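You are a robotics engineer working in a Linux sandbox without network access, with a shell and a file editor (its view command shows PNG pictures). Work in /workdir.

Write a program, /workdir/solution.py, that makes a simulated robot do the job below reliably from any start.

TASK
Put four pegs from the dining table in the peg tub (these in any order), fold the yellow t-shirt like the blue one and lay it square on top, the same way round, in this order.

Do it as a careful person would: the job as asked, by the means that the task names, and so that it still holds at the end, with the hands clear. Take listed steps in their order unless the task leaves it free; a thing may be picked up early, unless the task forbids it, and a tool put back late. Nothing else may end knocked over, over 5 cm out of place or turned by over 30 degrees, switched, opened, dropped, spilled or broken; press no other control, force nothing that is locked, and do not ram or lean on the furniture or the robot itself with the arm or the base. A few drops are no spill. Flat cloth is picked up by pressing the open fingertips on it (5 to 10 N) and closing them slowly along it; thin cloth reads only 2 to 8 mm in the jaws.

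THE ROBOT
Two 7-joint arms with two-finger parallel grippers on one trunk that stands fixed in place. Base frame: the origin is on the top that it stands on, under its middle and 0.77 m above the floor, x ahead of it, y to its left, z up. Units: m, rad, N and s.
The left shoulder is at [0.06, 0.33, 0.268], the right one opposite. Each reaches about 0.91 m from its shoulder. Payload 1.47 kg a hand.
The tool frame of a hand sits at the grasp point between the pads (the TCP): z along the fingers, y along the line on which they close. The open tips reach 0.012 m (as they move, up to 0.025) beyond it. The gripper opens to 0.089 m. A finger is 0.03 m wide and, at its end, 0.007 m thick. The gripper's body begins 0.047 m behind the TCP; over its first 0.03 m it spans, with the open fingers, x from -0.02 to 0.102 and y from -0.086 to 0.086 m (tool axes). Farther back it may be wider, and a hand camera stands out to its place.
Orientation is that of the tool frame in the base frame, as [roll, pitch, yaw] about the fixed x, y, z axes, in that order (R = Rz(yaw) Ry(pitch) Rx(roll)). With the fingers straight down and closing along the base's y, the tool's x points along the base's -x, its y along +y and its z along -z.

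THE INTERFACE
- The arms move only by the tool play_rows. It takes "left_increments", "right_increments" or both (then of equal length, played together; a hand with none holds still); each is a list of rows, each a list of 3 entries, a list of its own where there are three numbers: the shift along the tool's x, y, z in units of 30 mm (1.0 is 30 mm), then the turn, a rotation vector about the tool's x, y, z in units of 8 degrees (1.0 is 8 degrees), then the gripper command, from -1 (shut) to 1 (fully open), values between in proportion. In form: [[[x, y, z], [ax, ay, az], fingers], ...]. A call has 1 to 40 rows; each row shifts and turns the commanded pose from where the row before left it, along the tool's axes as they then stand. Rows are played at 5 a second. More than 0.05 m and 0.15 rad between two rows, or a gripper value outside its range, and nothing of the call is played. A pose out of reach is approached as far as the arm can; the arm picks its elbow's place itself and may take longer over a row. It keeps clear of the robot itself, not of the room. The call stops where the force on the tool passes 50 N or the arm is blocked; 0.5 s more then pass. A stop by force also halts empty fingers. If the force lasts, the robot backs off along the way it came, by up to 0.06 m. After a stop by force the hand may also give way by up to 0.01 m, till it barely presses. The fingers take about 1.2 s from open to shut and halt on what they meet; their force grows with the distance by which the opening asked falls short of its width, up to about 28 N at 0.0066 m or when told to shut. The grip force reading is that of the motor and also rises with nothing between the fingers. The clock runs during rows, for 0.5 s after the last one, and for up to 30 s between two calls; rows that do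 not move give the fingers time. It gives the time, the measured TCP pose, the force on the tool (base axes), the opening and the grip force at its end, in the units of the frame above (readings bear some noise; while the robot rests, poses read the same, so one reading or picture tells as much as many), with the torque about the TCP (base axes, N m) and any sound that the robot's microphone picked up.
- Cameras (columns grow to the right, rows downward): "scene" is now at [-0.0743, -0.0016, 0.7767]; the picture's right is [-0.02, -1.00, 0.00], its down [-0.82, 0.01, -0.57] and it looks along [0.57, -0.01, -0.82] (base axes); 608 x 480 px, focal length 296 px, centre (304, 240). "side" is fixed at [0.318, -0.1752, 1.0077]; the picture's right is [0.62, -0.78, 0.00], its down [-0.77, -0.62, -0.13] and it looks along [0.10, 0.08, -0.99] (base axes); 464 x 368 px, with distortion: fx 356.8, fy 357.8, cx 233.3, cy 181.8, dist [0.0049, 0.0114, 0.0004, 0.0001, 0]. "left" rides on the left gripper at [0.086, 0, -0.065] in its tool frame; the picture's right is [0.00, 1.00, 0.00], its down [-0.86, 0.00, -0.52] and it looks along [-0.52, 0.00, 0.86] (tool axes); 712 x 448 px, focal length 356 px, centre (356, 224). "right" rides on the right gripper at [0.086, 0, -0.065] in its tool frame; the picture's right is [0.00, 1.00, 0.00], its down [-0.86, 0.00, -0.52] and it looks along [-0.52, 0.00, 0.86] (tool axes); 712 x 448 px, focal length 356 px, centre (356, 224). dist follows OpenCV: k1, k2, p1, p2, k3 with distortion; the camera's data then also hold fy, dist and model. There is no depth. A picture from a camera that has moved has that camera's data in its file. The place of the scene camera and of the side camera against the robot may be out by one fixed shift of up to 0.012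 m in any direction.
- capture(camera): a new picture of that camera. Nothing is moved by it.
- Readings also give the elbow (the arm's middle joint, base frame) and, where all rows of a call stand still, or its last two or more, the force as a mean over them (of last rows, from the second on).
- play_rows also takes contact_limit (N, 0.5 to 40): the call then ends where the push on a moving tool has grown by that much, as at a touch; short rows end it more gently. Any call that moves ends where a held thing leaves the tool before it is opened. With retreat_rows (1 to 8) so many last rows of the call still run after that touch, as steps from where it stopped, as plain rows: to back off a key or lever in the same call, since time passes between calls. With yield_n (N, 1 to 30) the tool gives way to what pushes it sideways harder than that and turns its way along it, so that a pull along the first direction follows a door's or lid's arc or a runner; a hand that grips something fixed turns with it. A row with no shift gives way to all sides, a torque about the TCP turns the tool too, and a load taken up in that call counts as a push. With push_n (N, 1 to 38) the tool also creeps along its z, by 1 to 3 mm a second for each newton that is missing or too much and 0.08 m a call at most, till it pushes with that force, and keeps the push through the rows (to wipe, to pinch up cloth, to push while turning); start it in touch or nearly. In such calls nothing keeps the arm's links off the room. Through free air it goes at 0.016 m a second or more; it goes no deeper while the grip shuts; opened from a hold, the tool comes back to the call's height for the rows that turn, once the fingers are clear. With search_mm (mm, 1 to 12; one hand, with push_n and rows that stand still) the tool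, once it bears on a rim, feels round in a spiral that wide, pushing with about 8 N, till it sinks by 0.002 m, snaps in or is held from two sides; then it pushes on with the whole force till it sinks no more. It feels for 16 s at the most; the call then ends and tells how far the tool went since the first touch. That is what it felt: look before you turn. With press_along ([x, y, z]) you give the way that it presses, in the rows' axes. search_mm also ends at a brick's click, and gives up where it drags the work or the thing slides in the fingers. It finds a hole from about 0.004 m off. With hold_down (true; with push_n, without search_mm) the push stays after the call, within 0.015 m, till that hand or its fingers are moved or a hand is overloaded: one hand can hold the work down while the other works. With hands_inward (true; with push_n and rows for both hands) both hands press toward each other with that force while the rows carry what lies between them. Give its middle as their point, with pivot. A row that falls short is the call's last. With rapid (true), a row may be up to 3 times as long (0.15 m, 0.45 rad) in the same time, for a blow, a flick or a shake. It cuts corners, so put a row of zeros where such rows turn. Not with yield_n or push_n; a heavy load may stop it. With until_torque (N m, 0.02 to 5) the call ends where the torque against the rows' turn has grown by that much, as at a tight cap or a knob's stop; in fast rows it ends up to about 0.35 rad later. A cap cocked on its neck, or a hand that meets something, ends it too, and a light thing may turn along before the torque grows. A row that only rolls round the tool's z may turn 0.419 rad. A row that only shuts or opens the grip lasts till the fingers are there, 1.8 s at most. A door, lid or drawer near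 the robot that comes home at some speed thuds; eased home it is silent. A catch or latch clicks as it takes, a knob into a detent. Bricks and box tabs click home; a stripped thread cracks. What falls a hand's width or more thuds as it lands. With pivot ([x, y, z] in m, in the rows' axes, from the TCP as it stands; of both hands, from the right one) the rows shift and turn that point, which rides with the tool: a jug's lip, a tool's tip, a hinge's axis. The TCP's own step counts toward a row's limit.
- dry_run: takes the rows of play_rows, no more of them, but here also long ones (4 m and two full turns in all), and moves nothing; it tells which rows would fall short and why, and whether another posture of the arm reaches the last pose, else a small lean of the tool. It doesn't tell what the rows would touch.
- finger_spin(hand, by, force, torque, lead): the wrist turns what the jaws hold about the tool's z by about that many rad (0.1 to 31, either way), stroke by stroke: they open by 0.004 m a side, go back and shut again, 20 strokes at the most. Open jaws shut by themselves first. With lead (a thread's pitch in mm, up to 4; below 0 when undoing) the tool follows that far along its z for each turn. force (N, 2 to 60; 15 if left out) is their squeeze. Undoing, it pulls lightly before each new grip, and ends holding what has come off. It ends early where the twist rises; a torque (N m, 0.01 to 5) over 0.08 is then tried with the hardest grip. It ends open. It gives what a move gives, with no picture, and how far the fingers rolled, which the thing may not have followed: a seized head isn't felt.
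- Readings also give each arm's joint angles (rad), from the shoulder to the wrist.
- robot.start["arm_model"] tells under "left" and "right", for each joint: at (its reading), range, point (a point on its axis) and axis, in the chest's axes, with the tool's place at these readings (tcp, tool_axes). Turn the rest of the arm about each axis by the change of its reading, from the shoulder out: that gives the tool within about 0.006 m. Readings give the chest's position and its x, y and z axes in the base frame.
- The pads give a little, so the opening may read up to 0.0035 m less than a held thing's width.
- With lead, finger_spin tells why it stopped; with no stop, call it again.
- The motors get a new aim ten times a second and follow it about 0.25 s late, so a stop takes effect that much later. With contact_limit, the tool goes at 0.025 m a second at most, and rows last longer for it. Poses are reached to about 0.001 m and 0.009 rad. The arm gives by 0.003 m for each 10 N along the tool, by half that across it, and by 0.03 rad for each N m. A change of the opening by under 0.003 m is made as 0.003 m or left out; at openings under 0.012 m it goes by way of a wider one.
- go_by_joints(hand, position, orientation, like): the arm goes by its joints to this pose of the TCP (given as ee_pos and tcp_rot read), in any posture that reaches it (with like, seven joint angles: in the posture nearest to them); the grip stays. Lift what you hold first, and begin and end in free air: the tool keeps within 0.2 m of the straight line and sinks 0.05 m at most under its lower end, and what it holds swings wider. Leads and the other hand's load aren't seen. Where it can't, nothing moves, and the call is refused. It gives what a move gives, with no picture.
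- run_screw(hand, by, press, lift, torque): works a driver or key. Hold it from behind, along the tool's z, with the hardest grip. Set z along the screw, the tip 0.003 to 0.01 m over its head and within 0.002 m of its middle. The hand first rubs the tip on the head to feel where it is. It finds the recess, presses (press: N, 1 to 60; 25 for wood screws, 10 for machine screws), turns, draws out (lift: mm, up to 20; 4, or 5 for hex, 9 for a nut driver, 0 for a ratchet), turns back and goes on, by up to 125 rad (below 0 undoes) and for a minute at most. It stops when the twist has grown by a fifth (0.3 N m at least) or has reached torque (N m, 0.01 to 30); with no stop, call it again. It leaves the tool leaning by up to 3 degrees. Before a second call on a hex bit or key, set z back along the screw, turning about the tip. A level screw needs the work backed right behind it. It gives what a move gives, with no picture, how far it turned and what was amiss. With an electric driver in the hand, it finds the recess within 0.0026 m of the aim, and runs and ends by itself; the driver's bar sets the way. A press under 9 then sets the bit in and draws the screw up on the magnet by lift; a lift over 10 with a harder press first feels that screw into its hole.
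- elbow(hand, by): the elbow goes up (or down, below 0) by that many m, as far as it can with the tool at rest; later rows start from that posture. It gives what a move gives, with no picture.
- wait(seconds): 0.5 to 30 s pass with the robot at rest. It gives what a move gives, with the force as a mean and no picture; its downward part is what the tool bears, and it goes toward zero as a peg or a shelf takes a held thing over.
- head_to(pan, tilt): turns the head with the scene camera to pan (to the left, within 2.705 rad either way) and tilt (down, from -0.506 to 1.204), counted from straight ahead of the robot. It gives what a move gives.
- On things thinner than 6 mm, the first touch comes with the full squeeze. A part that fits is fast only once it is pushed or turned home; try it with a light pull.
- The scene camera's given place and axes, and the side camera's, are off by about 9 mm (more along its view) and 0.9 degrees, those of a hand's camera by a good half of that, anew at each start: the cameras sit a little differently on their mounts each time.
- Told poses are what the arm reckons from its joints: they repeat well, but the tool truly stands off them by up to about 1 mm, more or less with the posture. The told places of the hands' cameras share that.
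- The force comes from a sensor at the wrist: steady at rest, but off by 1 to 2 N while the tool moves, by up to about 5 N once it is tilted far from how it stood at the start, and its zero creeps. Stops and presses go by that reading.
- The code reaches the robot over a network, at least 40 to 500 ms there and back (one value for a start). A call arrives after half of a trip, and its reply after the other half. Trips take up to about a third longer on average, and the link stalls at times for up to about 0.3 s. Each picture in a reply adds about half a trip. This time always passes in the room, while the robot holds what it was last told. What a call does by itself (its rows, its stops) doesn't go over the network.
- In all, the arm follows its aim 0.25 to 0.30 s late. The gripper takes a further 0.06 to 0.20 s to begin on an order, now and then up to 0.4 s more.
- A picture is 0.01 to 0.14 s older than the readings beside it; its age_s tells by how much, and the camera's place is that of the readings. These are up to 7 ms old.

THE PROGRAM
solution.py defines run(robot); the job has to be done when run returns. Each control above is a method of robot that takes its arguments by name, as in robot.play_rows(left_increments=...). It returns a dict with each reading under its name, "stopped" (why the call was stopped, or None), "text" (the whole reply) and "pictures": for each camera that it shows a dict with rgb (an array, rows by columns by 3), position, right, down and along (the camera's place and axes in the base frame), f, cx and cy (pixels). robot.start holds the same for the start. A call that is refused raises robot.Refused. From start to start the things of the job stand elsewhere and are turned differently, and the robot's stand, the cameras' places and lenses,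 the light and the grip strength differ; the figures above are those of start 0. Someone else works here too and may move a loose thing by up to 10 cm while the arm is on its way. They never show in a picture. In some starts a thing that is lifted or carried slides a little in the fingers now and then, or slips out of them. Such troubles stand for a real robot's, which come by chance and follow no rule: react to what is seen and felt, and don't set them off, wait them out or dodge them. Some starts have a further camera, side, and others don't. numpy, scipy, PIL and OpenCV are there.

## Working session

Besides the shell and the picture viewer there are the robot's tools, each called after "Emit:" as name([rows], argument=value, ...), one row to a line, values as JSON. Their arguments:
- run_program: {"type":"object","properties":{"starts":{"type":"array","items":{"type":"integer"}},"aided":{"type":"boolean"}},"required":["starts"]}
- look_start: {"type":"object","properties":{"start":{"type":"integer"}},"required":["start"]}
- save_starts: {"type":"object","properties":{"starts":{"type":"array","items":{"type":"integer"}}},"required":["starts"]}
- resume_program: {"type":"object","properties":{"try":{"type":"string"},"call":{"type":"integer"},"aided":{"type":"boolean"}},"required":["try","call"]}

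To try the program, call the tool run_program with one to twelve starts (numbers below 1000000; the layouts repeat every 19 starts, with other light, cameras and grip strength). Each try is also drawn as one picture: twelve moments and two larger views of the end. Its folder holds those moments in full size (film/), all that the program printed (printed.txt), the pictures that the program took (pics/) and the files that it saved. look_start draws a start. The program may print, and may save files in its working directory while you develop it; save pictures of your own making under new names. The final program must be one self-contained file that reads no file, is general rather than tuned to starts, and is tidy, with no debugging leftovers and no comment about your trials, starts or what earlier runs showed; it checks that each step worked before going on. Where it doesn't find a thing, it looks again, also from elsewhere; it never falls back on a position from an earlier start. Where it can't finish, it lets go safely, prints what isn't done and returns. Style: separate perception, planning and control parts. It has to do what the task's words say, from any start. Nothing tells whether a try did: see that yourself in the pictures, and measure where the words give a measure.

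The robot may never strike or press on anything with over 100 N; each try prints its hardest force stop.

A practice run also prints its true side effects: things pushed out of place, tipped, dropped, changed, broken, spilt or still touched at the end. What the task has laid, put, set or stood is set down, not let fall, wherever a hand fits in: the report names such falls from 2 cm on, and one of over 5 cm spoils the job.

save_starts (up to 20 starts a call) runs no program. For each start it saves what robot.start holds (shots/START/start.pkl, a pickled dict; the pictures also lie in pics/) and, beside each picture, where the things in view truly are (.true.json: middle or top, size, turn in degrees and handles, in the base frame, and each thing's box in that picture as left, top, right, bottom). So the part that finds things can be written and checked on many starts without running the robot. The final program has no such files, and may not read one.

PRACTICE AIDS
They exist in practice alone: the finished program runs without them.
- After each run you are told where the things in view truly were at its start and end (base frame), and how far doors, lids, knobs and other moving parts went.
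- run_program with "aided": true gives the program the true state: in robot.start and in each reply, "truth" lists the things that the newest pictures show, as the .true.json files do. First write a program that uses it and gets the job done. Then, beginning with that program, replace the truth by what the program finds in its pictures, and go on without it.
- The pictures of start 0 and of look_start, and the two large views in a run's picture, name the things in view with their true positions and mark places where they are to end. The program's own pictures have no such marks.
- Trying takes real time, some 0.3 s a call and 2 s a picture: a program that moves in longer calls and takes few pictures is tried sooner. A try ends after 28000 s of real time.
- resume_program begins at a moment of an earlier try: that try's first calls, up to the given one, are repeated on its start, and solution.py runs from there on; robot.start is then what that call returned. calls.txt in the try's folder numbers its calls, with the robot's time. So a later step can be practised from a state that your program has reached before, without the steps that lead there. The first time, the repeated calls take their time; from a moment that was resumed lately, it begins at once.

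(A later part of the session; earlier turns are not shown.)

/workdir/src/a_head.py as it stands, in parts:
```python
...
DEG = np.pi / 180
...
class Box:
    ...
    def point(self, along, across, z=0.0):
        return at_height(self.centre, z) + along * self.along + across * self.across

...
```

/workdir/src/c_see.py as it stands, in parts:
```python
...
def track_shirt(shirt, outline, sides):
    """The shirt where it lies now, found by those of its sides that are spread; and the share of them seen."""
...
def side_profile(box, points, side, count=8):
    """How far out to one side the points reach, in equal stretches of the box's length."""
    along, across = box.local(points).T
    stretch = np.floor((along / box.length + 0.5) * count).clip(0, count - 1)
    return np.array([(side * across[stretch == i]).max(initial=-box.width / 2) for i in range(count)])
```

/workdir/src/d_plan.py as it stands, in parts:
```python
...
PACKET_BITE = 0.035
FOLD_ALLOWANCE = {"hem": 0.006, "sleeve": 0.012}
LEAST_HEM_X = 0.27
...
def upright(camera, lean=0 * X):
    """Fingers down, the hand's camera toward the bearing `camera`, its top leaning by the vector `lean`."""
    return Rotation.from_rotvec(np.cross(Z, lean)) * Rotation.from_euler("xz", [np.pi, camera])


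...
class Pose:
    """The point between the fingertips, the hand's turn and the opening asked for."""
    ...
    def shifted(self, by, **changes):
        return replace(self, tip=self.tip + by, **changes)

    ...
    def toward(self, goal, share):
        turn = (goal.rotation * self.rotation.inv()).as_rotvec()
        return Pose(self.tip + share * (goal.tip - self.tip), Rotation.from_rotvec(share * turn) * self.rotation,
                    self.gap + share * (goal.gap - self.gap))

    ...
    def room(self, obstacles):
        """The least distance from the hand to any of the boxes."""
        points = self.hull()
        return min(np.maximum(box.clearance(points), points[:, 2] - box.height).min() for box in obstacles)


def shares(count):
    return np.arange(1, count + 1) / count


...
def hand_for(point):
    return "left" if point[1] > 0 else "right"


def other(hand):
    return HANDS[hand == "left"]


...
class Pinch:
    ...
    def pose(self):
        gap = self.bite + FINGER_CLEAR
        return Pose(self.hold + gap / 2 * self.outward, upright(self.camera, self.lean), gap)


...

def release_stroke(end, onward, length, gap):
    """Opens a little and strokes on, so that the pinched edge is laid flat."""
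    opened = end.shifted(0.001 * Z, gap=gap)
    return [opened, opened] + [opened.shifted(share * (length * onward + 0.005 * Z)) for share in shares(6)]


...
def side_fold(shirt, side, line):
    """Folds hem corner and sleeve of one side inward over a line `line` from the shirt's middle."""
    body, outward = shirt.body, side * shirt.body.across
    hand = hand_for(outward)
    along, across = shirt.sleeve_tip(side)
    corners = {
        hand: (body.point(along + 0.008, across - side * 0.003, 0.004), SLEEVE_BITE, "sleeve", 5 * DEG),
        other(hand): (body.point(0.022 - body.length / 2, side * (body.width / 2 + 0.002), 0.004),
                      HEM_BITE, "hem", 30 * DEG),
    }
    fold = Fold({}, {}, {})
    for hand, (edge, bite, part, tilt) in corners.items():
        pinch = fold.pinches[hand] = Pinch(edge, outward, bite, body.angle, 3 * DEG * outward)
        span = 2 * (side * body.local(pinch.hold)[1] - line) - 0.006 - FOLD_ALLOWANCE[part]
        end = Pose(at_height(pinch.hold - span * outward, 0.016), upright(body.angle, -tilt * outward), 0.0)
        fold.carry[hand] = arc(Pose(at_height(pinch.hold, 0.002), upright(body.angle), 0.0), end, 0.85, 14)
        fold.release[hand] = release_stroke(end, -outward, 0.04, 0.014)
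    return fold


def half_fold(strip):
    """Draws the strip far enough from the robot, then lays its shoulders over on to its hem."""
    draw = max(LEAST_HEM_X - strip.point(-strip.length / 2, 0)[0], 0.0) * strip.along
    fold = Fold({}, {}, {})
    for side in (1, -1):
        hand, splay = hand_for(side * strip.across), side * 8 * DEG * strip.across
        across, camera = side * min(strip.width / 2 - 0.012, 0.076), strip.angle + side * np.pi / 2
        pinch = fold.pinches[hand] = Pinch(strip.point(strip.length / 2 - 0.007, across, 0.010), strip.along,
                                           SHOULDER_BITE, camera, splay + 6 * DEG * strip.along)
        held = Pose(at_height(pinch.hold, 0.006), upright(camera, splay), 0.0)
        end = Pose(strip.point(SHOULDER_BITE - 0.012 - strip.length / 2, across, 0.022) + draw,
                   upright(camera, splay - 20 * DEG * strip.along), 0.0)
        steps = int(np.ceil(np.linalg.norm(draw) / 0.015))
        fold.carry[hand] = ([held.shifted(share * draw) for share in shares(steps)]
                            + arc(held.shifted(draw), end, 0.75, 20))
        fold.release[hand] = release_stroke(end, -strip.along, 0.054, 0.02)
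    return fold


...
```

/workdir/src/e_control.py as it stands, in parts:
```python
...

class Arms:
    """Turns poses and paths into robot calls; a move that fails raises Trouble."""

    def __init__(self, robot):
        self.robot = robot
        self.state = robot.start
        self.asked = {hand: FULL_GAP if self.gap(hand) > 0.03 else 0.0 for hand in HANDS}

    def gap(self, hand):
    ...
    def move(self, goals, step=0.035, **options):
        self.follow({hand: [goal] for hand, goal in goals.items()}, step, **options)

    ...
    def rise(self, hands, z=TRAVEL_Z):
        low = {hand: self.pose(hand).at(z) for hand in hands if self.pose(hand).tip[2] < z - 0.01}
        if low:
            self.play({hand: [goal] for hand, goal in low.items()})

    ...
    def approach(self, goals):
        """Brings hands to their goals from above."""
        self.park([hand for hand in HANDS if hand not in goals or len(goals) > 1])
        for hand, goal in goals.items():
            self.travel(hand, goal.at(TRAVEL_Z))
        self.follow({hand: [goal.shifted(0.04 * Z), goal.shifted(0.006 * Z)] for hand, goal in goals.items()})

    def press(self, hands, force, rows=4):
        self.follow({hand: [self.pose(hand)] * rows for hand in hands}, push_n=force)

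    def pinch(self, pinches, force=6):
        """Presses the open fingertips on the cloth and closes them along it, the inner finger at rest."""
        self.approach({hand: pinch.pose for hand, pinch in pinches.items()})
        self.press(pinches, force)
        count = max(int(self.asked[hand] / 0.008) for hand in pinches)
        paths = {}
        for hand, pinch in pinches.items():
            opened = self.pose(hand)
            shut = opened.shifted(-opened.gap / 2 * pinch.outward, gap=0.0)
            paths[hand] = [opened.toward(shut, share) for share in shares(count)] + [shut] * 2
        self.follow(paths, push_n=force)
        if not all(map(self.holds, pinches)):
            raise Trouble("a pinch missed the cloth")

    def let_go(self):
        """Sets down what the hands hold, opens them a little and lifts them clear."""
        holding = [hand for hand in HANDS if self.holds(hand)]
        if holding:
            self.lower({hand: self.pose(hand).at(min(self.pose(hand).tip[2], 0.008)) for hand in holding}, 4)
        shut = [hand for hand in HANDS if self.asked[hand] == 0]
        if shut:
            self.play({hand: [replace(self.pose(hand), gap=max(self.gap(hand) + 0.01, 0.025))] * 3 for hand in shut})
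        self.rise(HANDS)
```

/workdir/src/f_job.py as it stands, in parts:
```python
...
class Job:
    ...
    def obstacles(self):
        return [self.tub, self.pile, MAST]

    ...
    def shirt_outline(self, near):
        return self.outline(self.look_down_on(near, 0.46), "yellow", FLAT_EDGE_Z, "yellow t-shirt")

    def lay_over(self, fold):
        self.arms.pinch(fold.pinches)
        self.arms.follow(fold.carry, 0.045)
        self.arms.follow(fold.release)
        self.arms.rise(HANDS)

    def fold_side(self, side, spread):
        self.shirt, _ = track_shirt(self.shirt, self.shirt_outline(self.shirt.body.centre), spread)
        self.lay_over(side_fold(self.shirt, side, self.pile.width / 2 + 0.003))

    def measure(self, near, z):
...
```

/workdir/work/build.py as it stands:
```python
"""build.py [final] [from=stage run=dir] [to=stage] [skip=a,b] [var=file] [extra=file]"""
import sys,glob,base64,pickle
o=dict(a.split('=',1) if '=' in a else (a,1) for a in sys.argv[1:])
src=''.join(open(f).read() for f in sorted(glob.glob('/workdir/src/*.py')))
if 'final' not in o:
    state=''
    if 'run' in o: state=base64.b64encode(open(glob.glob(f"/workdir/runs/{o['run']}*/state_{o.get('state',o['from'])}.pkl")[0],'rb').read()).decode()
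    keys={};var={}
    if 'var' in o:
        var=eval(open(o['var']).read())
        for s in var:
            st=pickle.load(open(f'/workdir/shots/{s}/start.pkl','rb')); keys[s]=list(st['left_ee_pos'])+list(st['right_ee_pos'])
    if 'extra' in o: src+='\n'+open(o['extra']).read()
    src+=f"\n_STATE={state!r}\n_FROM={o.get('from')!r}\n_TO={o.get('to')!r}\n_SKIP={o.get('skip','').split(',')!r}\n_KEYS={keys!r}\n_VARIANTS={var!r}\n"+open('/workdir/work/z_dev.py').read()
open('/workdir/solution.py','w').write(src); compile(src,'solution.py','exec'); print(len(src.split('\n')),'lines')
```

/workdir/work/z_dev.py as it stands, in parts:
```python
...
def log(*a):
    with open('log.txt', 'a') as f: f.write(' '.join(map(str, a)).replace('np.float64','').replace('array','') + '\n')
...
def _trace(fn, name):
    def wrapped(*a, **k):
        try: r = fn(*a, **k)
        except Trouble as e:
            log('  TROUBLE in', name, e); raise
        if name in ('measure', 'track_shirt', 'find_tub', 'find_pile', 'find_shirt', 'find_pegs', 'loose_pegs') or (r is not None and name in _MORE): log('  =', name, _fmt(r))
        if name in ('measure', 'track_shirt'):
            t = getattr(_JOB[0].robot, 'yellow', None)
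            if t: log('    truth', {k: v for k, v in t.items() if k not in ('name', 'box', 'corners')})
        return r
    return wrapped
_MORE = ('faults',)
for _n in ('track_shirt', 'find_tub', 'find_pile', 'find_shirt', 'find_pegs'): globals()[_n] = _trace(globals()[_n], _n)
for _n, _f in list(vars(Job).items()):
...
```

```bash
cd /workdir && python3 - <<'E'
def sub(f,a,b):
    s=open(f).read(); assert a in s,(f,a); open(f,'w').write(s.replace(a,b))
sub('src/d_plan.py','FOLD_ALLOWANCE = {"hem": 0.006, "sleeve": 0.012}','FOLD_ALLOWANCE = {"hem": 0.002, "sleeve": 0.026}')
sub('src/d_plan.py','''def release_stroke(end, onward, length, gap):
    """Opens a little and strokes on, so that the pinched edge is laid flat."""
    opened = end.shifted(0.001 * Z, gap=gap)
    return [opened, opened] + [opened.shifted(share * (length * onward + 0.005 * Z)) for share in shares(6)]
''','''def release_stroke(end, stroke, gap, rotation):
    """Opens a little and strokes on, so that the pinched edge is laid flat."""
    opened = end.shifted(0.001 * Z, gap=gap)
    last = opened.shifted(stroke, rotation=rotation)
    return [opened, opened] + [opened.toward(last, share) for share in shares(6)]
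''')
sub('src/d_plan.py','release_stroke(end, -outward, 0.04, 0.014)','release_stroke(end, 0.005 * Z - 0.04 * outward, 0.014, end.rotation)')
sub('src/d_plan.py','release_stroke(end, -strip.along, 0.054, 0.02)','release_stroke(end, -0.05 * strip.along, 0.02, held.rotation)')
sub('src/d_plan.py','splay - 20 * DEG * strip.along','splay - 12 * DEG * strip.along')
sub('src/d_plan.py','side * 8 * DEG * strip.across','side * 6 * DEG * strip.across')
sub('src/d_plan.py','''def half_fold(strip):''','''def fold_room(shirt, side, obstacles):
    """How much room the hands have for pinching this side."""
    return min(pinch.pose.room(obstacles) for pinch in side_fold(shirt, side, 0.0).pinches.values())


def slide_presses(body, across):
    """Where two open hands press the shirt to slide it sideways."""
    far = hand_for(body.centre)
    return {hand: Pose(body.point(along * body.length, across, 0.012), upright(body.angle))
            for hand, along in ((far, 0.24), (other(far), -0.3))}


def half_fold(strip):''')
sub('src/e_control.py','''        count = max(int(self.asked[hand] / 0.008) for hand in pinches)
        paths = {}
        for hand, pinch in pinches.items():
            opened = self.pose(hand)
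            shut = opened.shifted(-opened.gap / 2 * pinch.outward, gap=0.0)
            paths[hand] = [opened.toward(shut, share) for share in shares(count)] + [shut] * 2
''','''        paths = {}
        for hand, pinch in pinches.items():
            opened = self.pose(hand)
            shut = opened.shifted(-opened.gap / 2 * pinch.outward, gap=0.0)
            paths[hand] = [opened.toward(shut, share * (1 - LAST_STROKE / opened.gap))
                           for share in shares(3)] + [shut] * 3
''')
sub('src/e_control.py','''class Arms:''','''LAST_STROKE = 0.014  # the fingers shut in one step from here; a shorter step would be left out


class Arms:''')
sub('src/e_control.py','''    def let_go(self):''','''    def slide(self, presses, shift):
        """Presses open fingertips on the cloth and slides it over the table."""
        self.approach(presses)
        self.press(presses, 4, 6)
        self.move({hand: self.pose(hand).shifted(shift) for hand in presses}, 0.008, push_n=4)
        self.rise(presses)

    def let_go(self):''')
sub('src/f_job.py','''        self.lay_over(side_fold(self.shirt, side, self.pile.width / 2 + 0.003))
''','''        room = fold_room(self.shirt, side, self.obstacles())
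        if room < 0.003:
            self.arms.slide(slide_presses(self.shirt.body, -side * 0.02),
                            -side * (0.015 - room) * self.shirt.body.across)
            self.shirt, _ = track_shirt(self.shirt, self.shirt_outline(self.shirt.body.centre), spread)
        self.lay_over(side_fold(self.shirt, side, self.pile.width / 2 + 0.003))
''')
sub('work/z_dev.py',"_MORE = ('faults',)","""_MORE = ('faults','fold_room')
_sq = square_up
def square_up(points, normals, angle):
    b = _sq(points, normals, angle)
    if _sys._getframe(1).f_code.co_name == 'measure': _PROFILE[:] = [np.round(1000*side_profile(b, points, s)).astype(int) for s in (1, -1)]
    return b
_PROFILE = []""")
sub('work/z_dev.py',"            if t: log(","            if name == 'measure': log('    profile', *_PROFILE)\n            if t: log(")
sub('work/z_dev.py',"('track_shirt', 'find_tub', 'find_pile', 'find_shirt', 'find_pegs'): globals","('track_shirt', 'find_tub', 'find_pile', 'find_shirt', 'find_pegs', 'fold_room'): globals")
E
python3 work/build.py skip=stow_pegs
```

```text
1180 lines
```

Emit:
run_program(starts=[0,2,5,7,14,18], aided=true)

```text
start 0: the program ran to its end; ended at 143 s after 78 calls; force stops 0; side effects: none; picture: runs/013_start0/film.png
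truly, at the start (base frame, m): peg middle [0.68, -0.358, 0.008], turned 27.0 degrees; line tub top [0.329, -0.211, 0.004], turned 96.0 degrees; peg middle [0.564, -0.305, 0.008], turned -77.0 degrees; peg middle [0.684, -0.21, 0.008], turned -173.0 degrees; peg middle [0.371, -0.33, 0.008], turned 70.0 degrees; yellow t-shirt middle [0.507, 0.03, 0.002], its own corners (two of the hem, then the upper outer ends) [[0.276, -0.136, 0.002], [0.275, 0.197, 0.002], [0.622, 0.283, 0.003], [0.622, -0.222, 0.003]], the middle of its top edge [0.71, 0.03, 0.002], 100% lying open; peg tub middle [0.329, -0.211, 0.028], turned 96.0 degrees; folded blue t-shirt middle [0.4, 0.335, 0.031], turned -89.0 degrees; folded green t-shirt middle [0.406, 0.341, 0.01], turned -92.0 degrees
truly, at the end (base frame, m): peg middle [0.68, -0.358, 0.008], turned 27.0 degrees; line tub top [0.329, -0.212, 0.004], turned 96.0 degrees; peg middle [0.564, -0.305, 0.008], turned -77.0 degrees; peg middle [0.684, -0.21, 0.008], turned -173.0 degrees; peg middle [0.371, -0.33, 0.008], turned 70.0 degrees; yellow t-shirt middle [0.503, 0.047, 0.006], its own corners (two of the hem, then the upper outer ends) [[0.274, 0.002, 0.011], [0.276, 0.083, 0.016], [0.611, 0.006, 0.01], [0.615, 0.082, 0.019]], the middle of its top edge [0.705, 0.05, 0.002], 57% lying open; folded blue t-shirt middle [0.4, 0.335, 0.031], turned -89.0 degrees; folded green t-shirt middle [0.406, 0.341, 0.01], turned -92.0 degrees; peg tub middle [0.329, -0.212, 0.028], turned 96.0 degrees
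Not done: , , laying it on the blue one (it found no way there; nothing moved).

start 2: the program ran to its end; ended at 212 s after 102 calls; force stops 0; side effects: none; picture: runs/013_start2/film.png
truly, at the start (base frame, m): peg middle [0.414, -0.317, 0.008], turned 94.0 degrees; line tub top [0.336, -0.207, 0.004], turned 91.0 degrees; peg middle [0.63, -0.247, 0.008], turned 48.0 degrees; peg middle [0.632, -0.332, 0.008], turned 89.0 degrees; peg middle [0.456, -0.287, 0.008], turned -97.0 degrees; yellow t-shirt middle [0.457, 0.03, 0.002], its own corners (two of the hem, then the upper outer ends) [[0.226, -0.136, 0.002], [0.225, 0.197, 0.002], [0.572, 0.283, 0.003], [0.572, -0.222, 0.003]], the middle of its top edge [0.66, 0.03, 0.002], 100% lying open; peg tub middle [0.336, -0.207, 0.028], turned 91.0 degrees; folded blue t-shirt middle [0.345, 0.319, 0.031], turned -89.0 degrees; folded green t-shirt middle [0.35, 0.325, 0.01], turned -91.0 degrees
truly, at the end (base frame, m): peg middle [0.414, -0.317, 0.008], turned 94.0 degrees; line tub top [0.336, -0.207, 0.004], turned 91.0 degrees; peg middle [0.63, -0.247, 0.008], turned 48.0 degrees; peg middle [0.632, -0.332, 0.008], turned 89.0 degrees; peg middle [0.456, -0.287, 0.008], turned -97.0 degrees; yellow t-shirt middle [0.333, 0.325, 0.055], its own corners (two of the hem, then the upper outer ends) [[0.429, 0.372, 0.051], [0.428, 0.278, 0.051], [0.342, 0.338, 0.048], [0.315, 0.356, 0.05]], the middle of its top edge [0.438, 0.338, 0.049], 27% lying open; folded blue t-shirt middle [0.345, 0.319, 0.031], turned -89.0 degrees; folded green t-shirt middle [0.35, 0.325, 0.01], turned -91.0 degrees; peg tub middle [0.336, -0.207, 0.028], turned 91.0 degrees

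start 5: the program ran to its end; ended at 253 s after 112 calls; force stops 0; side effects: none; picture: runs/013_start5/film.png
truly, at the start (base frame, m): peg middle [0.565, -0.303, 0.008], turned -3.0 degrees; line tub top [0.266, -0.263, 0.004], turned 91.0 degrees; peg middle [0.649, -0.225, 0.008], turned 76.0 degrees; peg middle [0.488, -0.381, 0.008], turned 154.0 degrees; peg middle [0.39, -0.282, 0.008], turned 46.0 degrees; yellow t-shirt middle [0.457, -0.02, 0.002], its own corners (two of the hem, then the upper outer ends) [[0.226, -0.187, 0.002], [0.226, 0.146, 0.002], [0.572, 0.232, 0.003], [0.572, -0.272, 0.003]], the middle of its top edge [0.66, -0.02, 0.002], 100% lying open; peg tub middle [0.266, -0.263, 0.028], turned 91.0 degrees; folded blue t-shirt middle [0.343, 0.275, 0.031], turned -89.0 degrees; folded green t-shirt middle [0.348, 0.282, 0.01], turned -91.0 degrees
truly, at the end (base frame, m): peg middle [0.565, -0.303, 0.008], turned -3.0 degrees; line tub top [0.267, -0.264, 0.004], turned 91.0 degrees; peg middle [0.649, -0.225, 0.008], turned 76.0 degrees; peg middle [0.488, -0.381, 0.008], turned 154.0 degrees; peg middle [0.39, -0.282, 0.008], turned 46.0 degrees; yellow t-shirt middle [0.331, 0.281, 0.055], its own corners (two of the hem, then the upper outer ends) [[0.418, 0.334, 0.049], [0.413, 0.235, 0.05], [0.35, 0.328, 0.06], [0.335, 0.332, 0.051]], the middle of its top edge [0.439, 0.282, 0.043], 27% lying open; folded blue t-shirt middle [0.343, 0.275, 0.031], turned -89.0 degrees; folded green t-shirt middle [0.348, 0.282, 0.01], turned -91.0 degrees; peg tub middle [0.267, -0.264, 0.028], turned 91.0 degrees

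start 7: the program ran to its end; ended at 202 s after 102 calls; force stops 0; side effects: none; picture: runs/013_start7/film.png
truly, at the start (base frame, m): peg middle [0.663, -0.365, 0.008], turned -154.0 degrees; line tub top [0.419, -0.264, 0.004], turned 95.0 degrees; peg middle [0.462, -0.404, 0.008], turned 94.0 degrees; peg middle [0.577, -0.382, 0.008], turned -44.0 degrees; peg middle [0.224, -0.116, 0.008], turned -85.0 degrees; yellow t-shirt middle [0.507, -0.02, 0.002], its own corners (two of the hem, then the upper outer ends) [[0.276, -0.186, 0.002], [0.275, 0.147, 0.002], [0.622, 0.233, 0.003], [0.622, -0.272, 0.003]], the middle of its top edge [0.71, -0.02, 0.002], 100% lying open; peg tub middle [0.419, -0.264, 0.028], turned 95.0 degrees; folded blue t-shirt middle [0.41, 0.281, 0.031], turned -88.0 degrees; folded green t-shirt middle [0.416, 0.287, 0.01], turned -90.0 degrees
truly, at the end (base frame, m): peg middle [0.663, -0.365, 0.008], turned -154.0 degrees; line tub top [0.419, -0.264, 0.004], turned 95.0 degrees; peg middle [0.462, -0.404, 0.008], turned 94.0 degrees; peg middle [0.577, -0.382, 0.008], turned -44.0 degrees; peg middle [0.224, -0.116, 0.008], turned -85.0 degrees; yellow t-shirt middle [0.401, 0.287, 0.055], its own corners (two of the hem, then the upper outer ends) [[0.487, 0.344, 0.052], [0.487, 0.242, 0.051], [0.435, 0.321, 0.056], [0.387, 0.359, 0.054]], the middle of its top edge [0.511, 0.287, 0.043], 28% lying open; folded blue t-shirt middle [0.41, 0.281, 0.031], turned -88.0 degrees; folded green t-shirt middle [0.416, 0.287, 0.01], turned -90.0 degrees; peg tub middle [0.419, -0.264, 0.028], turned 95.0 degrees

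start 14: the program ran to its end; ended at 242 s after 112 calls; force stops 0; side effects: none; picture: runs/013_start14/film.png
truly, at the start (base frame, m): peg middle [0.422, -0.195, 0.008], turned 92.0 degrees; line tub top [0.219, -0.21, 0.004], turned 78.0 degrees; peg middle [0.566, -0.272, 0.008], turned 170.0 degrees; peg middle [0.414, -0.335, 0.008], turned 76.0 degrees; peg middle [0.539, -0.373, 0.008], turned 158.0 degrees; yellow t-shirt middle [0.457, 0.03, 0.002], its own corners (two of the hem, then the upper outer ends) [[0.226, -0.136, 0.002], [0.225, 0.197, 0.002], [0.572, 0.283, 0.003], [0.572, -0.222, 0.003]], the middle of its top edge [0.66, 0.03, 0.002], 100% lying open; peg tub middle [0.219, -0.21, 0.028], turned 78.0 degrees; folded blue t-shirt middle [0.345, 0.322, 0.031], turned -89.0 degrees; folded green t-shirt middle [0.35, 0.328, 0.01], turned -91.0 degrees
truly, at the end (base frame, m): peg middle [0.422, -0.195, 0.008], turned 92.0 degrees; line tub top [0.219, -0.21, 0.004], turned 78.0 degrees; peg middle [0.566, -0.272, 0.008], turned 170.0 degrees; peg middle [0.414, -0.335, 0.008], turned 76.0 degrees; peg middle [0.539, -0.373, 0.008], turned 158.0 degrees; yellow t-shirt middle [0.337, 0.325, 0.055], its own corners (two of the hem, then the upper outer ends) [[0.421, 0.372, 0.051], [0.419, 0.282, 0.05], [0.362, 0.376, 0.055], [0.367, 0.319, 0.046]], the middle of its top edge [0.446, 0.32, 0.043], 27% lying open; folded blue t-shirt middle [0.345, 0.322, 0.031], turned -89.0 degrees; folded green t-shirt middle [0.35, 0.329, 0.01], turned -91.0 degrees; peg tub middle [0.219, -0.21, 0.028], turned 78.0 degrees

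start 18: the program ran to its end; ended at 230 s after 112 calls; force stops 0; side effects: none; picture: runs/013_start18/film.png
truly, at the start (base frame, m): peg middle [0.618, -0.384, 0.008], turned -27.0 degrees; line tub top [0.291, -0.269, 0.004], turned 95.0 degrees; peg middle [0.384, -0.393, 0.008], turned 78.0 degrees; peg middle [0.519, -0.305, 0.008], turned 58.0 degrees; peg middle [0.7, -0.289, 0.008], turned 9.0 degrees; yellow t-shirt middle [0.507, -0.02, 0.002], its own corners (two of the hem, then the upper outer ends) [[0.276, -0.186, 0.002], [0.275, 0.147, 0.002], [0.622, 0.233, 0.003], [0.622, -0.272, 0.003]], the middle of its top edge [0.71, -0.02, 0.002], 100% lying open; peg tub middle [0.291, -0.269, 0.028], turned 95.0 degrees; folded blue t-shirt middle [0.393, 0.275, 0.031], turned -89.0 degrees; folded green t-shirt middle [0.398, 0.282, 0.01], turned -91.0 degrees
truly, at the end (base frame, m): peg middle [0.618, -0.384, 0.008], turned -27.0 degrees; line tub top [0.292, -0.269, 0.004], turned 95.0 degrees; peg middle [0.384, -0.393, 0.008], turned 78.0 degrees; peg middle [0.519, -0.305, 0.008], turned 58.0 degrees; peg middle [0.7, -0.289, 0.008], turned 9.0 degrees; yellow t-shirt middle [0.383, 0.275, 0.054], its own corners (two of the hem, then the upper outer ends) [[0.465, 0.32, 0.051], [0.47, 0.227, 0.051], [0.41, 0.305, 0.06], [0.408, 0.315, 0.05]], the middle of its top edge [0.492, 0.277, 0.043], 28% lying open; folded blue t-shirt middle [0.393, 0.276, 0.031], turned -89.0 degrees; peg tub middle [0.292, -0.269, 0.028], turned 95.0 degrees; folded green t-shirt middle [0.398, 0.282, 0.01], turned -91.0 degrees
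```

```bash
cd /workdir; cat > work/sum.sh <<'E'
for d in $(ls -d /workdir/runs/$1* | sort -V); do echo "## $d"; grep -E "${2:-TROUBLE|FAILED|REFUSED|Error|= measure|profile|fold_room|out of reach|left the tool|faults|variant}" $d/log.txt | cut -c1-${3:-170} | uniq; done
E
sh work/sum.sh 013; grep -h -o -E "^#[0-9]+ pinch<.*" runs/013*/log.txt | grep -o -E "g0[0-9.]+/[0-9.]+" | tr '\n' ' '; COLS=8 H=0.24 W=0.13 RES=0.0013 python3 work/tops.py 013 -4:
```

```text
## /workdir/runs/013_start0
  = fold_room 0.0185
  = fold_room -0.0020
   !! right hand out of reach, approached as far as the arm can: row 4 (row 4: the arm is stretched; short by 0.02 m and 0.0 rad)
   !! right hand out of reach, approached as far as the arm can: row 1 (row 1: the arm is stretched; short by 0.01 m and 0.0 rad)
  = measure Box(0.4927,0.0484 a1.2 L0.4488 W0.1954 H0.000)
    profile [98 99 99 99 98 98 97 95] [100 100 100  98  98  98  98  98]
  = measure Box(0.4927,0.0483 a1.2 L0.4487 W0.1953 H0.000)
    profile [98 98 99 99 99 98 97 95] [ 99 100 100  98  98  97  98  98]
#75 go_by_joints REFUSED it found no way there; nothing moved
  TROUBLE in lay_over it found no way there; nothing moved
FAILED it found no way there; nothing moved
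## /workdir/runs/013_start2
  = fold_room 0.0110
  = fold_room 0.0093
  = measure Box(0.4439,0.0306 a1.2 L0.4482 W0.1946 H0.000)
    profile [98 99 99 99 98 97 96 93] [100 101 100  99  97  96  97  97]
  = measure Box(0.4437,0.0306 a1.2 L0.4482 W0.1945 H0.000)
    profile [97 99 99 99 98 97 96 94] [100 101 100  99  97  97  97  97]
  = measure Box(0.3587,0.0317 a180.7 L0.2275 W0.1974 H0.000)
    profile [ 97  99 100 100 100  99  98  96] [100  98  99  99 100 100 100  88]
  = measure Box(0.4228,0.0320 a-4.8 L0.2289 W0.1969 H0.000)
    profile [ 97  99 100 100 100  99  98  97] [ 98  98  99 100 100 100  99  97]
  = measure Box(0.3463,0.3266 a3.3 L0.2260 W0.1909 H0.000)
    profile [ 98  96  96  92  95 100 100  89] [100  99  96  93  92 102 107  92]
## /workdir/runs/013_start5
  = fold_room 0.0157
  = fold_room -0.0028
  = measure Box(0.4426,-0.0073 a1.0 L0.4473 W0.1957 H0.000)
    profile [101 101 100  98  98  95  93  91] [ 99 101 100  99  97  94  93  91]
  = measure Box(0.4425,-0.0074 a1.0 L0.4475 W0.1958 H0.000)
    profile [100 102 100  98  98  95  94  91] [ 99 101 100 100  97  94  93  91]
  = measure Box(0.3571,-0.0070 a182.5 L0.2237 W0.1990 H0.000)
    profile [ 97 101 101 101 100 100  98  87] [ 98  97  99 101 102 102 100  85]
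  = measure Box(0.4239,-0.0078 a-3.7 L0.2235 W0.1987 H0.000)
    profile [ 95  99 100 101 101 100  99  97] [ 94  95  98 101 102 102 101  83]
  = measure Box(0.3381,0.2801 a3.2 L0.2208 W0.1828 H0.000)
    profile [93 94 92 90 88 96 96 91] [ 98  97  93  90  96 104 106  88]
## /workdir/runs/013_start7
  = fold_room 0.0138
  = fold_room 0.0165
  = measure Box(0.4916,-0.0193 a0.5 L0.4475 W0.1973 H0.000)
    profile [ 99 100 100 100  99  98  96  95] [101 102 101 100  98  97  98  98]
  = measure Box(0.4916,-0.0193 a0.5 L0.4477 W0.1973 H0.000)
    profile [ 99 100 100 100  99  98  97  95] [101 102 101 101  98  97  98  98]
  = measure Box(0.3571,-0.0199 a181.0 L0.2209 W0.2022 H0.000)
    profile [103 102 102 102 101 100  98  94] [ 97 101 103 103 103 102 101  88]
  = measure Box(0.4227,-0.0219 a-2.4 L0.2267 W0.2018 H0.000)
    profile [100 101 102 102 102 101  99  96] [ 95  99 101 102 103 103 102  87]
  = measure Box(0.4074,0.2836 a3.8 L0.2243 W0.1945 H0.000)
    profile [ 99  98  97  95  97 100 101  97] [ 98  98  97  93  94 101 103  99]
## /workdir/runs/013_start14
  = fold_room 0.0157
  = fold_room -0.0028
  = measure Box(0.4416,0.0443 a0.7 L0.4457 W0.1884 H0.000)
    profile [95 96 96 96 95 94 92 90] [98 97 96 95 94 94 94 93]
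  = measure Box(0.4417,0.0443 a0.7 L0.4459 W0.1885 H0.000)
    profile [94 95 96 95 95 94 92 90] [97 97 96 95 94 94 94 93]
  = measure Box(0.3530,0.0363 a181.8 L0.2229 W0.1915 H0.000)
    profile [98 97 96 96 97 97 94 86] [96 95 97 98 98 97 94 92]
  = measure Box(0.4220,0.0382 a-4.3 L0.2231 W0.1922 H0.000)
    profile [95 95 96 97 98 97 96 88] [93 94 97 98 99 98 96 90]
  = measure Box(0.3464,0.3270 a2.2 L0.2247 W0.1835 H0.000)
    profile [94 93 92 89 91 96 97 87] [ 97  95  93  89  90 100 102  94]
## /workdir/runs/013_start18
  = fold_room 0.0157
  = fold_room 0.0025
  = measure Box(0.4920,-0.0100 a-1.0 L0.4425 W0.1948 H0.000)
    profile [100 100  99  98  97  97  97  95] [100 100 100  98  97  97  97  98]
  = measure Box(0.4919,-0.0100 a-0.9 L0.4425 W0.1948 H0.000)
    profile [99 99 99 98 97 97 97 95] [100 100  99  98  97  97  97  98]
  = measure Box(0.3575,-0.0081 a180.0 L0.2290 W0.1979 H0.000)
    profile [100  98  99 100 100  99  96  90] [ 97  98 100 100 100  99  99  93]
  = measure Box(0.4201,-0.0068 a-3.2 L0.2282 W0.1968 H0.000)
    profile [ 98  97  99 100 101 101  98  93] [ 95  97  98  99 100 100  99  93]
  = measure Box(0.3896,0.2746 a1.5 L0.2279 W0.1854 H0.000)
    profile [97 95 92 89 94 97 98 94] [ 96  96  93  87  91 101 102  94]
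g0.0043/4.4 g0.0036/8.4 g0.0029/12.7 g0.0032/27.0 g0.0032/27.5 g0.0029/10.5 g0.0029/6.3 g0.0043/4.6 g0.0043/27.7 g0.004/21.4 g0.0068/17.1 g0.0065/16.5 g0.0036/26.4 g0.0024/12.2 g0.0028/8.8 g0.0036/28.4 g0.0044/22.4 g0.0044/22.2 g0.0068/15.6 g0.0092/27.9 g0.0032/27.8 g0.0028/6.1 g0.0024/11.5 g0.0032/24.7 g0.0041/27.8 g0.0032/6.3 g0.0064/16.2 g0.0069/14.0 g0.0037/10.1 g0.0031/3.6 g0.0031/2.9 g0.0031/28.3 g0.0051/10.2 g0.0041/27.8 g0.0075/25.6 g0.0061/15.9 g0.0045/6.7 g0.0027/8.0 g0.0027/7.2 g0.0039/9.9 g0.0045/24.7 g0.0048/13.0 g0.0072/14.8 g0.0057/20.0 
```

View /workdir/work/m1.png

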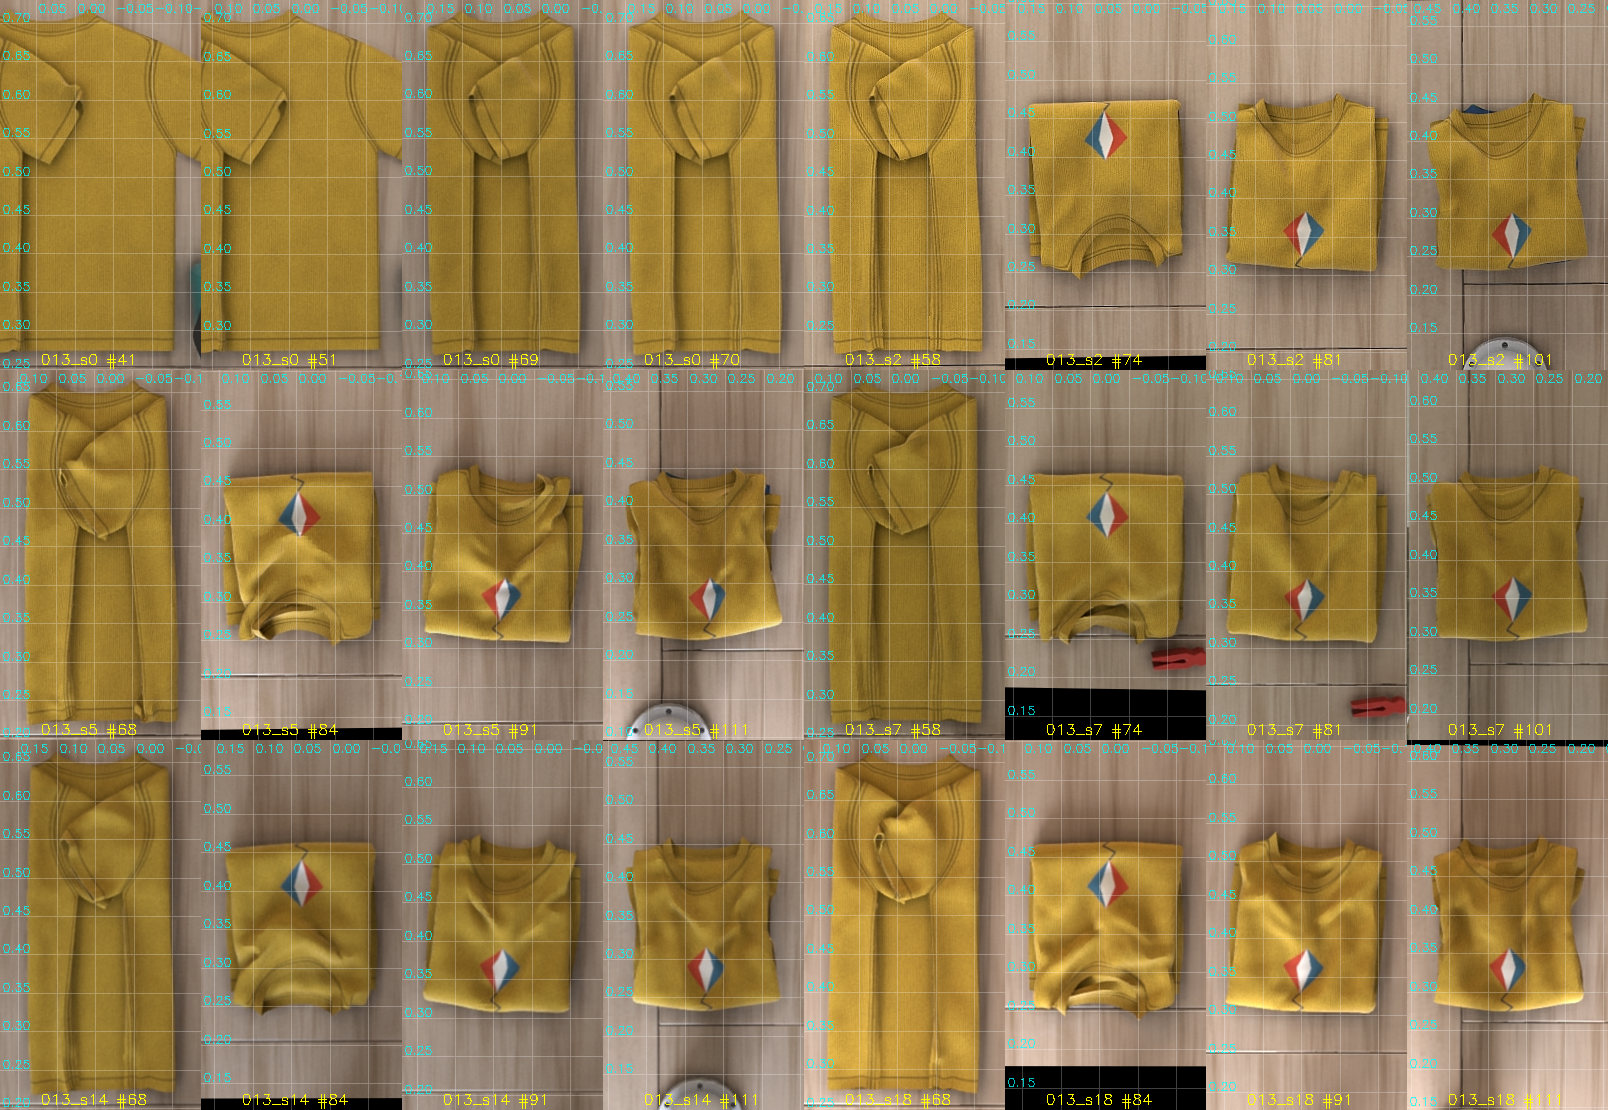

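```bash
cd /workdir && for d in runs/013*; do echo $d $(grep -o "top_z': [0-9.]*" $d/log.txt | cut -d' ' -f2); done; sed -n '/STAGE fold_half/,$p' runs/013_start0/log.txt | cut -c1-200 | head -14;  sed -n '/STAGE turn_round/,$p' runs/013_start5/log.txt | cut -c1-220; ls runs/013_start5/film; RES=0.0005 H=0.14 W=0.125 COLS=3 python3 work/tops.py 013_start5,013_start18 -3:
```

```text
runs/013_start0 0.008 0.021 0.019 0.024 0.024
runs/013_start14 0.008 0.019 0.018 0.029 0.029 0.037 0.034 0.082
runs/013_start18 0.008 0.02 0.018 0.025 0.025 0.035 0.034 0.083
runs/013_start2 0.008 0.024 0.024 0.024 0.04 0.038 0.08
runs/013_start5 0.008 0.017 0.018 0.023 0.023 0.038 0.037 0.081
runs/013_start7 0.008 0.02 0.028 0.028 0.037 0.035 0.082
=== STAGE fold_half after call 69
#70 capture left picture<look_from<look_down_on
  = measure Box(0.4927,0.0483 a1.2 L0.4487 W0.1953 H0.000)
    profile [98 98 99 99 99 98 97 95] [ 99 100 100  98  98  97  98  98]
    truth {'centre': [0.503, 0.047, 0.006], 'top_z': 0.024, 'own_corners': [[0.274, 0.002, 0.011], [0.276, 0.083, 0.016], [0.611, 0.006, 0.01], [0.615, 0.082, 0.019]], 'lies_open': 0.57, 'neck': [0.70
#71 travel<park<approach t=130 w=274 l[0.321 0.52  0.292] F[ 0.  0. -0.] g0.0887/0.1 J3,7=-0.1,-0.6
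#72 travel<approach<pinch t=131 w=276 l[0.32  0.52  0.304] F[ 0. -0. -0.] g0.04/0.1 J3,7=-0.1,-0.6
#73 travel<approach<pinch t=136 w=281 l[0.694 0.132 0.163] F[0. 0. 0.] g0.04/0.0 J3,7=-0.0,1.8
#74 travel<approach<pinch t=137 w=283 r[ 0.32  -0.52   0.304] F[ 0.  0. -0.] g0.04/0.2 J3,7=-0.1,-0.6
#75 go_by_joints REFUSED it found no way there; nothing moved
  TROUBLE in lay_over it found no way there; nothing moved
FAILED it found no way there; nothing moved
#76 travel<park<run t=138 w=284 l[0.694 0.13  0.152] F[0. 0. 0.] g0.0887/0.0 J3,7=-0.0,1.8
#77 travel<park<run t=142 w=288 l[0.32  0.521 0.292] F[ 0.  0. -0.] g0.0887/0.0 J3,7=-0.1,-0.6
=== STAGE turn_round after call 84
#85 travel<approach<turn_round t=193 w=506 l[ 0.357 -0.007  0.152] F[ 0. -0. -1.] g0.0887/0.2 J3,7=0.0,-0.7
#86 approach<turn_round<run t=195 w=509 l[ 0.358 -0.008  0.032] F[ 1. -1. -0.] g0.0887/0.0 J3,7=0.0,-0.7
#87 press<turn_round<run t=197 w=521 l[ 0.357 -0.008  0.023] F[ 1. -0.  1.] g0.0887/0.6 J3,7=0.0,-0.7
#88 turn_round<run<run t=204 w=585 l[ 0.422 -0.007  0.02 ] F[ 1. -0.  5.] g0.0898/2.0 J3,7=-0.5,2.1
#89 rise<turn_round<run t=206 w=597 l[ 0.421 -0.006  0.149] F[-0. -0. -1.] g0.0887/0.1 J3,7=-0.7,2.2
#90 travel<look_from<look_down_on t=208 w=600 l[ 0.36  -0.007  0.36 ] F[ 1. -1.  0.] g0.0887/0.0 J3,7=0.3,1.2
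#91 capture left picture<look_from<look_down_on
  = measure Box(0.4239,-0.0078 a-3.7 L0.2235 W0.1987 H0.000)
    profile [ 95  99 100 101 101 100  99  97] [ 94  95  98 101 102 102 101  83]
    truth {'centre': [0.416, -0.004, 0.012], 'top_z': 0.037, 'own_corners': [[0.513, 0.039, 0.015], [0.495, -0.056, 0.008], [0.439, 0.047, 0.027], [0.423, 0.052, 0.011]], 'lies_open': 0.28, 'neck': [0.52, -0.02, 0.002]}
=== STAGE stack after call 91
#92 travel<look_from<look_down_on t=211 w=604 l[0.29  0.277 0.34 ] F[1. 0. 0.] g0.0887/0.1 J3,7=-0.0,0.5
#93 capture left picture<look_from<look_down_on
  = find_pile Box(0.3399,0.2764 a2.3 L0.2220 W0.1785 H0.037)
#94 travel<park<approach t=214 w=608 l[0.32  0.52  0.292] F[ 0. -0. -0.] g0.0887/0.1 J3,7=-0.1,-0.6
#95 travel<approach<pinch t=215 w=609 l[0.32  0.52  0.303] F[ 0. -0. -0.] g0.0428/0.1 J3,7=-0.1,-0.6
#96 travel<approach<pinch t=218 w=611 l[0.431 0.083 0.163] F[ 0.  0. -0.] g0.0428/0.0 J3,7=0.2,0.3
#97 travel<approach<pinch t=220 w=612 r[ 0.32  -0.52   0.304] F[-0. -0. -0.] g0.0428/0.0 J3,7=-0.1,-0.6
#98 travel<approach<pinch t=222 w=614 r[ 0.418 -0.097  0.163] F[-0.  0. -1.] g0.0428/0.1 J3,7=0.4,0.4
#99 approach<pinch<stack t=225 w=620 l[0.428 0.081 0.044] F[ 1. -0. -1.] g0.0428/0.1 J3,7=0.2,0.3 r[ 0.418 -0.098  0.043] F[-0.  0. -0.] g0.0428/0.1 J3,7=0.4,0.4
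#100 press<pinch<stack t=226 w=630 l[0.429 0.078 0.032] F[ 0. -0.  1.] g0.0428/0.2 J3,7=0.2,0.3 r[ 0.418 -0.096  0.031] F[-0. -0.  0.] g0.0428/0.1 J3,7=0.4,0.4
#101 pinch<stack<run t=229 w=654 l[0.429 0.056 0.034] F[2. 1. 6.] g0.0075/25.6 J3,7=0.2,0.3 r[ 0.421 -0.073  0.032] F[ 0. -1.  6.] g0.0061/15.9 J3,7=0.4,0.5
#102 stack<run<run t=234 w=694 l[0.337 0.341 0.127] F[ 1. -0. -1.] g0.0071/24.3 J3,7=-0.2,-0.2 r[0.344 0.211 0.126] F[-0.  0. -1.] g0.0051/28.0 J3,7=0.5,1.2
#103 stack<run<run t=236 w=709 l[0.339 0.341 0.091] F[1. 1. 0.] g0.0071/23.7 J3,7=-0.2,-0.2 r[0.344 0.212 0.091] F[-0.  0.  0.] g0.0051/28.4 J3,7=0.5,1.2
#104 lower<stack<run t=238 w=727 l[0.339 0.342 0.079] F[1. 0. 2.] g0.0071/23.7 J3,7=-0.2,-0.3 r[0.344 0.212 0.079] F[-0.  1.  1.] g0.0051/27.3 J3,7=0.5,1.2
   !! stopped in row 5 (left hand): the force on the tool changed by as much as was asked; the commanded pose now lies on the row's line, as far along as the tool got
#105 stack<run<run t=239 w=743 l[0.34  0.36  0.081] F[ 1.  0. -0.] g0.0401/0.3 J3,7=-0.2,-0.3 r[0.342 0.192 0.081] F[-0.  0.  0.] g0.0401/0.1 J3,7=0.5,1.1
#106 rise<stack<run t=241 w=753 l[0.34 0.36 0.18] F[ 1. -0.  0.] g0.0401/0.0 J3,7=-0.2,-0.2 r[0.343 0.191 0.179] F[-0. -0. -1.] g0.0394/0.0 J3,7=0.5,1.1
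#107 travel<park<look_from t=243 w=754 r[0.343 0.194 0.168] F[-0.  0. -0.] g0.0887/0.0 J3,7=0.5,1.1
#108 travel<park<look_from t=246 w=758 r[ 0.32  -0.52   0.292] F[-0. -0. -0.] g0.0887/0.1 J3,7=-0.1,-0.6
#109 travel<look_from<look_down_on t=248 w=759 l[0.34  0.358 0.169] F[ 1. -0. -0.] g0.0887/0.0 J3,7=-0.2,-0.2
#110 travel<look_from<look_down_on t=250 w=761 l[0.289 0.276 0.36 ] F[ 1. -0. -0.] g0.0887/0.1 J3,7=-0.0,0.5
#111 capture left picture<look_from<look_down_on
  = measure Box(0.3381,0.2801 a3.2 L0.2208 W0.1828 H0.000)
    profile [93 94 92 90 88 96 96 91] [ 98  97  93  90  96 104 106  88]
    truth {'centre': [0.331, 0.281, 0.055], 'top_z': 0.081, 'own_corners': [[0.418, 0.334, 0.049], [0.413, 0.235, 0.05], [0.35, 0.328, 0.06], [0.335, 0.332, 0.051]], 'lies_open': 0.27, 'neck': [0.439, 0.282, 0.043]}
#112 travel<park<run t=253 w=765 l[0.32  0.521 0.292] F[ 0. -0. -0.] g0.0887/0.0 J3,7=-0.1,-0.6
END 112
00_0s.png
01_15s.png
02_38s.png
03_48s.png
04_67s.png
05_88s.png
06_105s.png
07_135s.png
08_163s.png
09_185s.png
10_220s.png
11_253s.png
```

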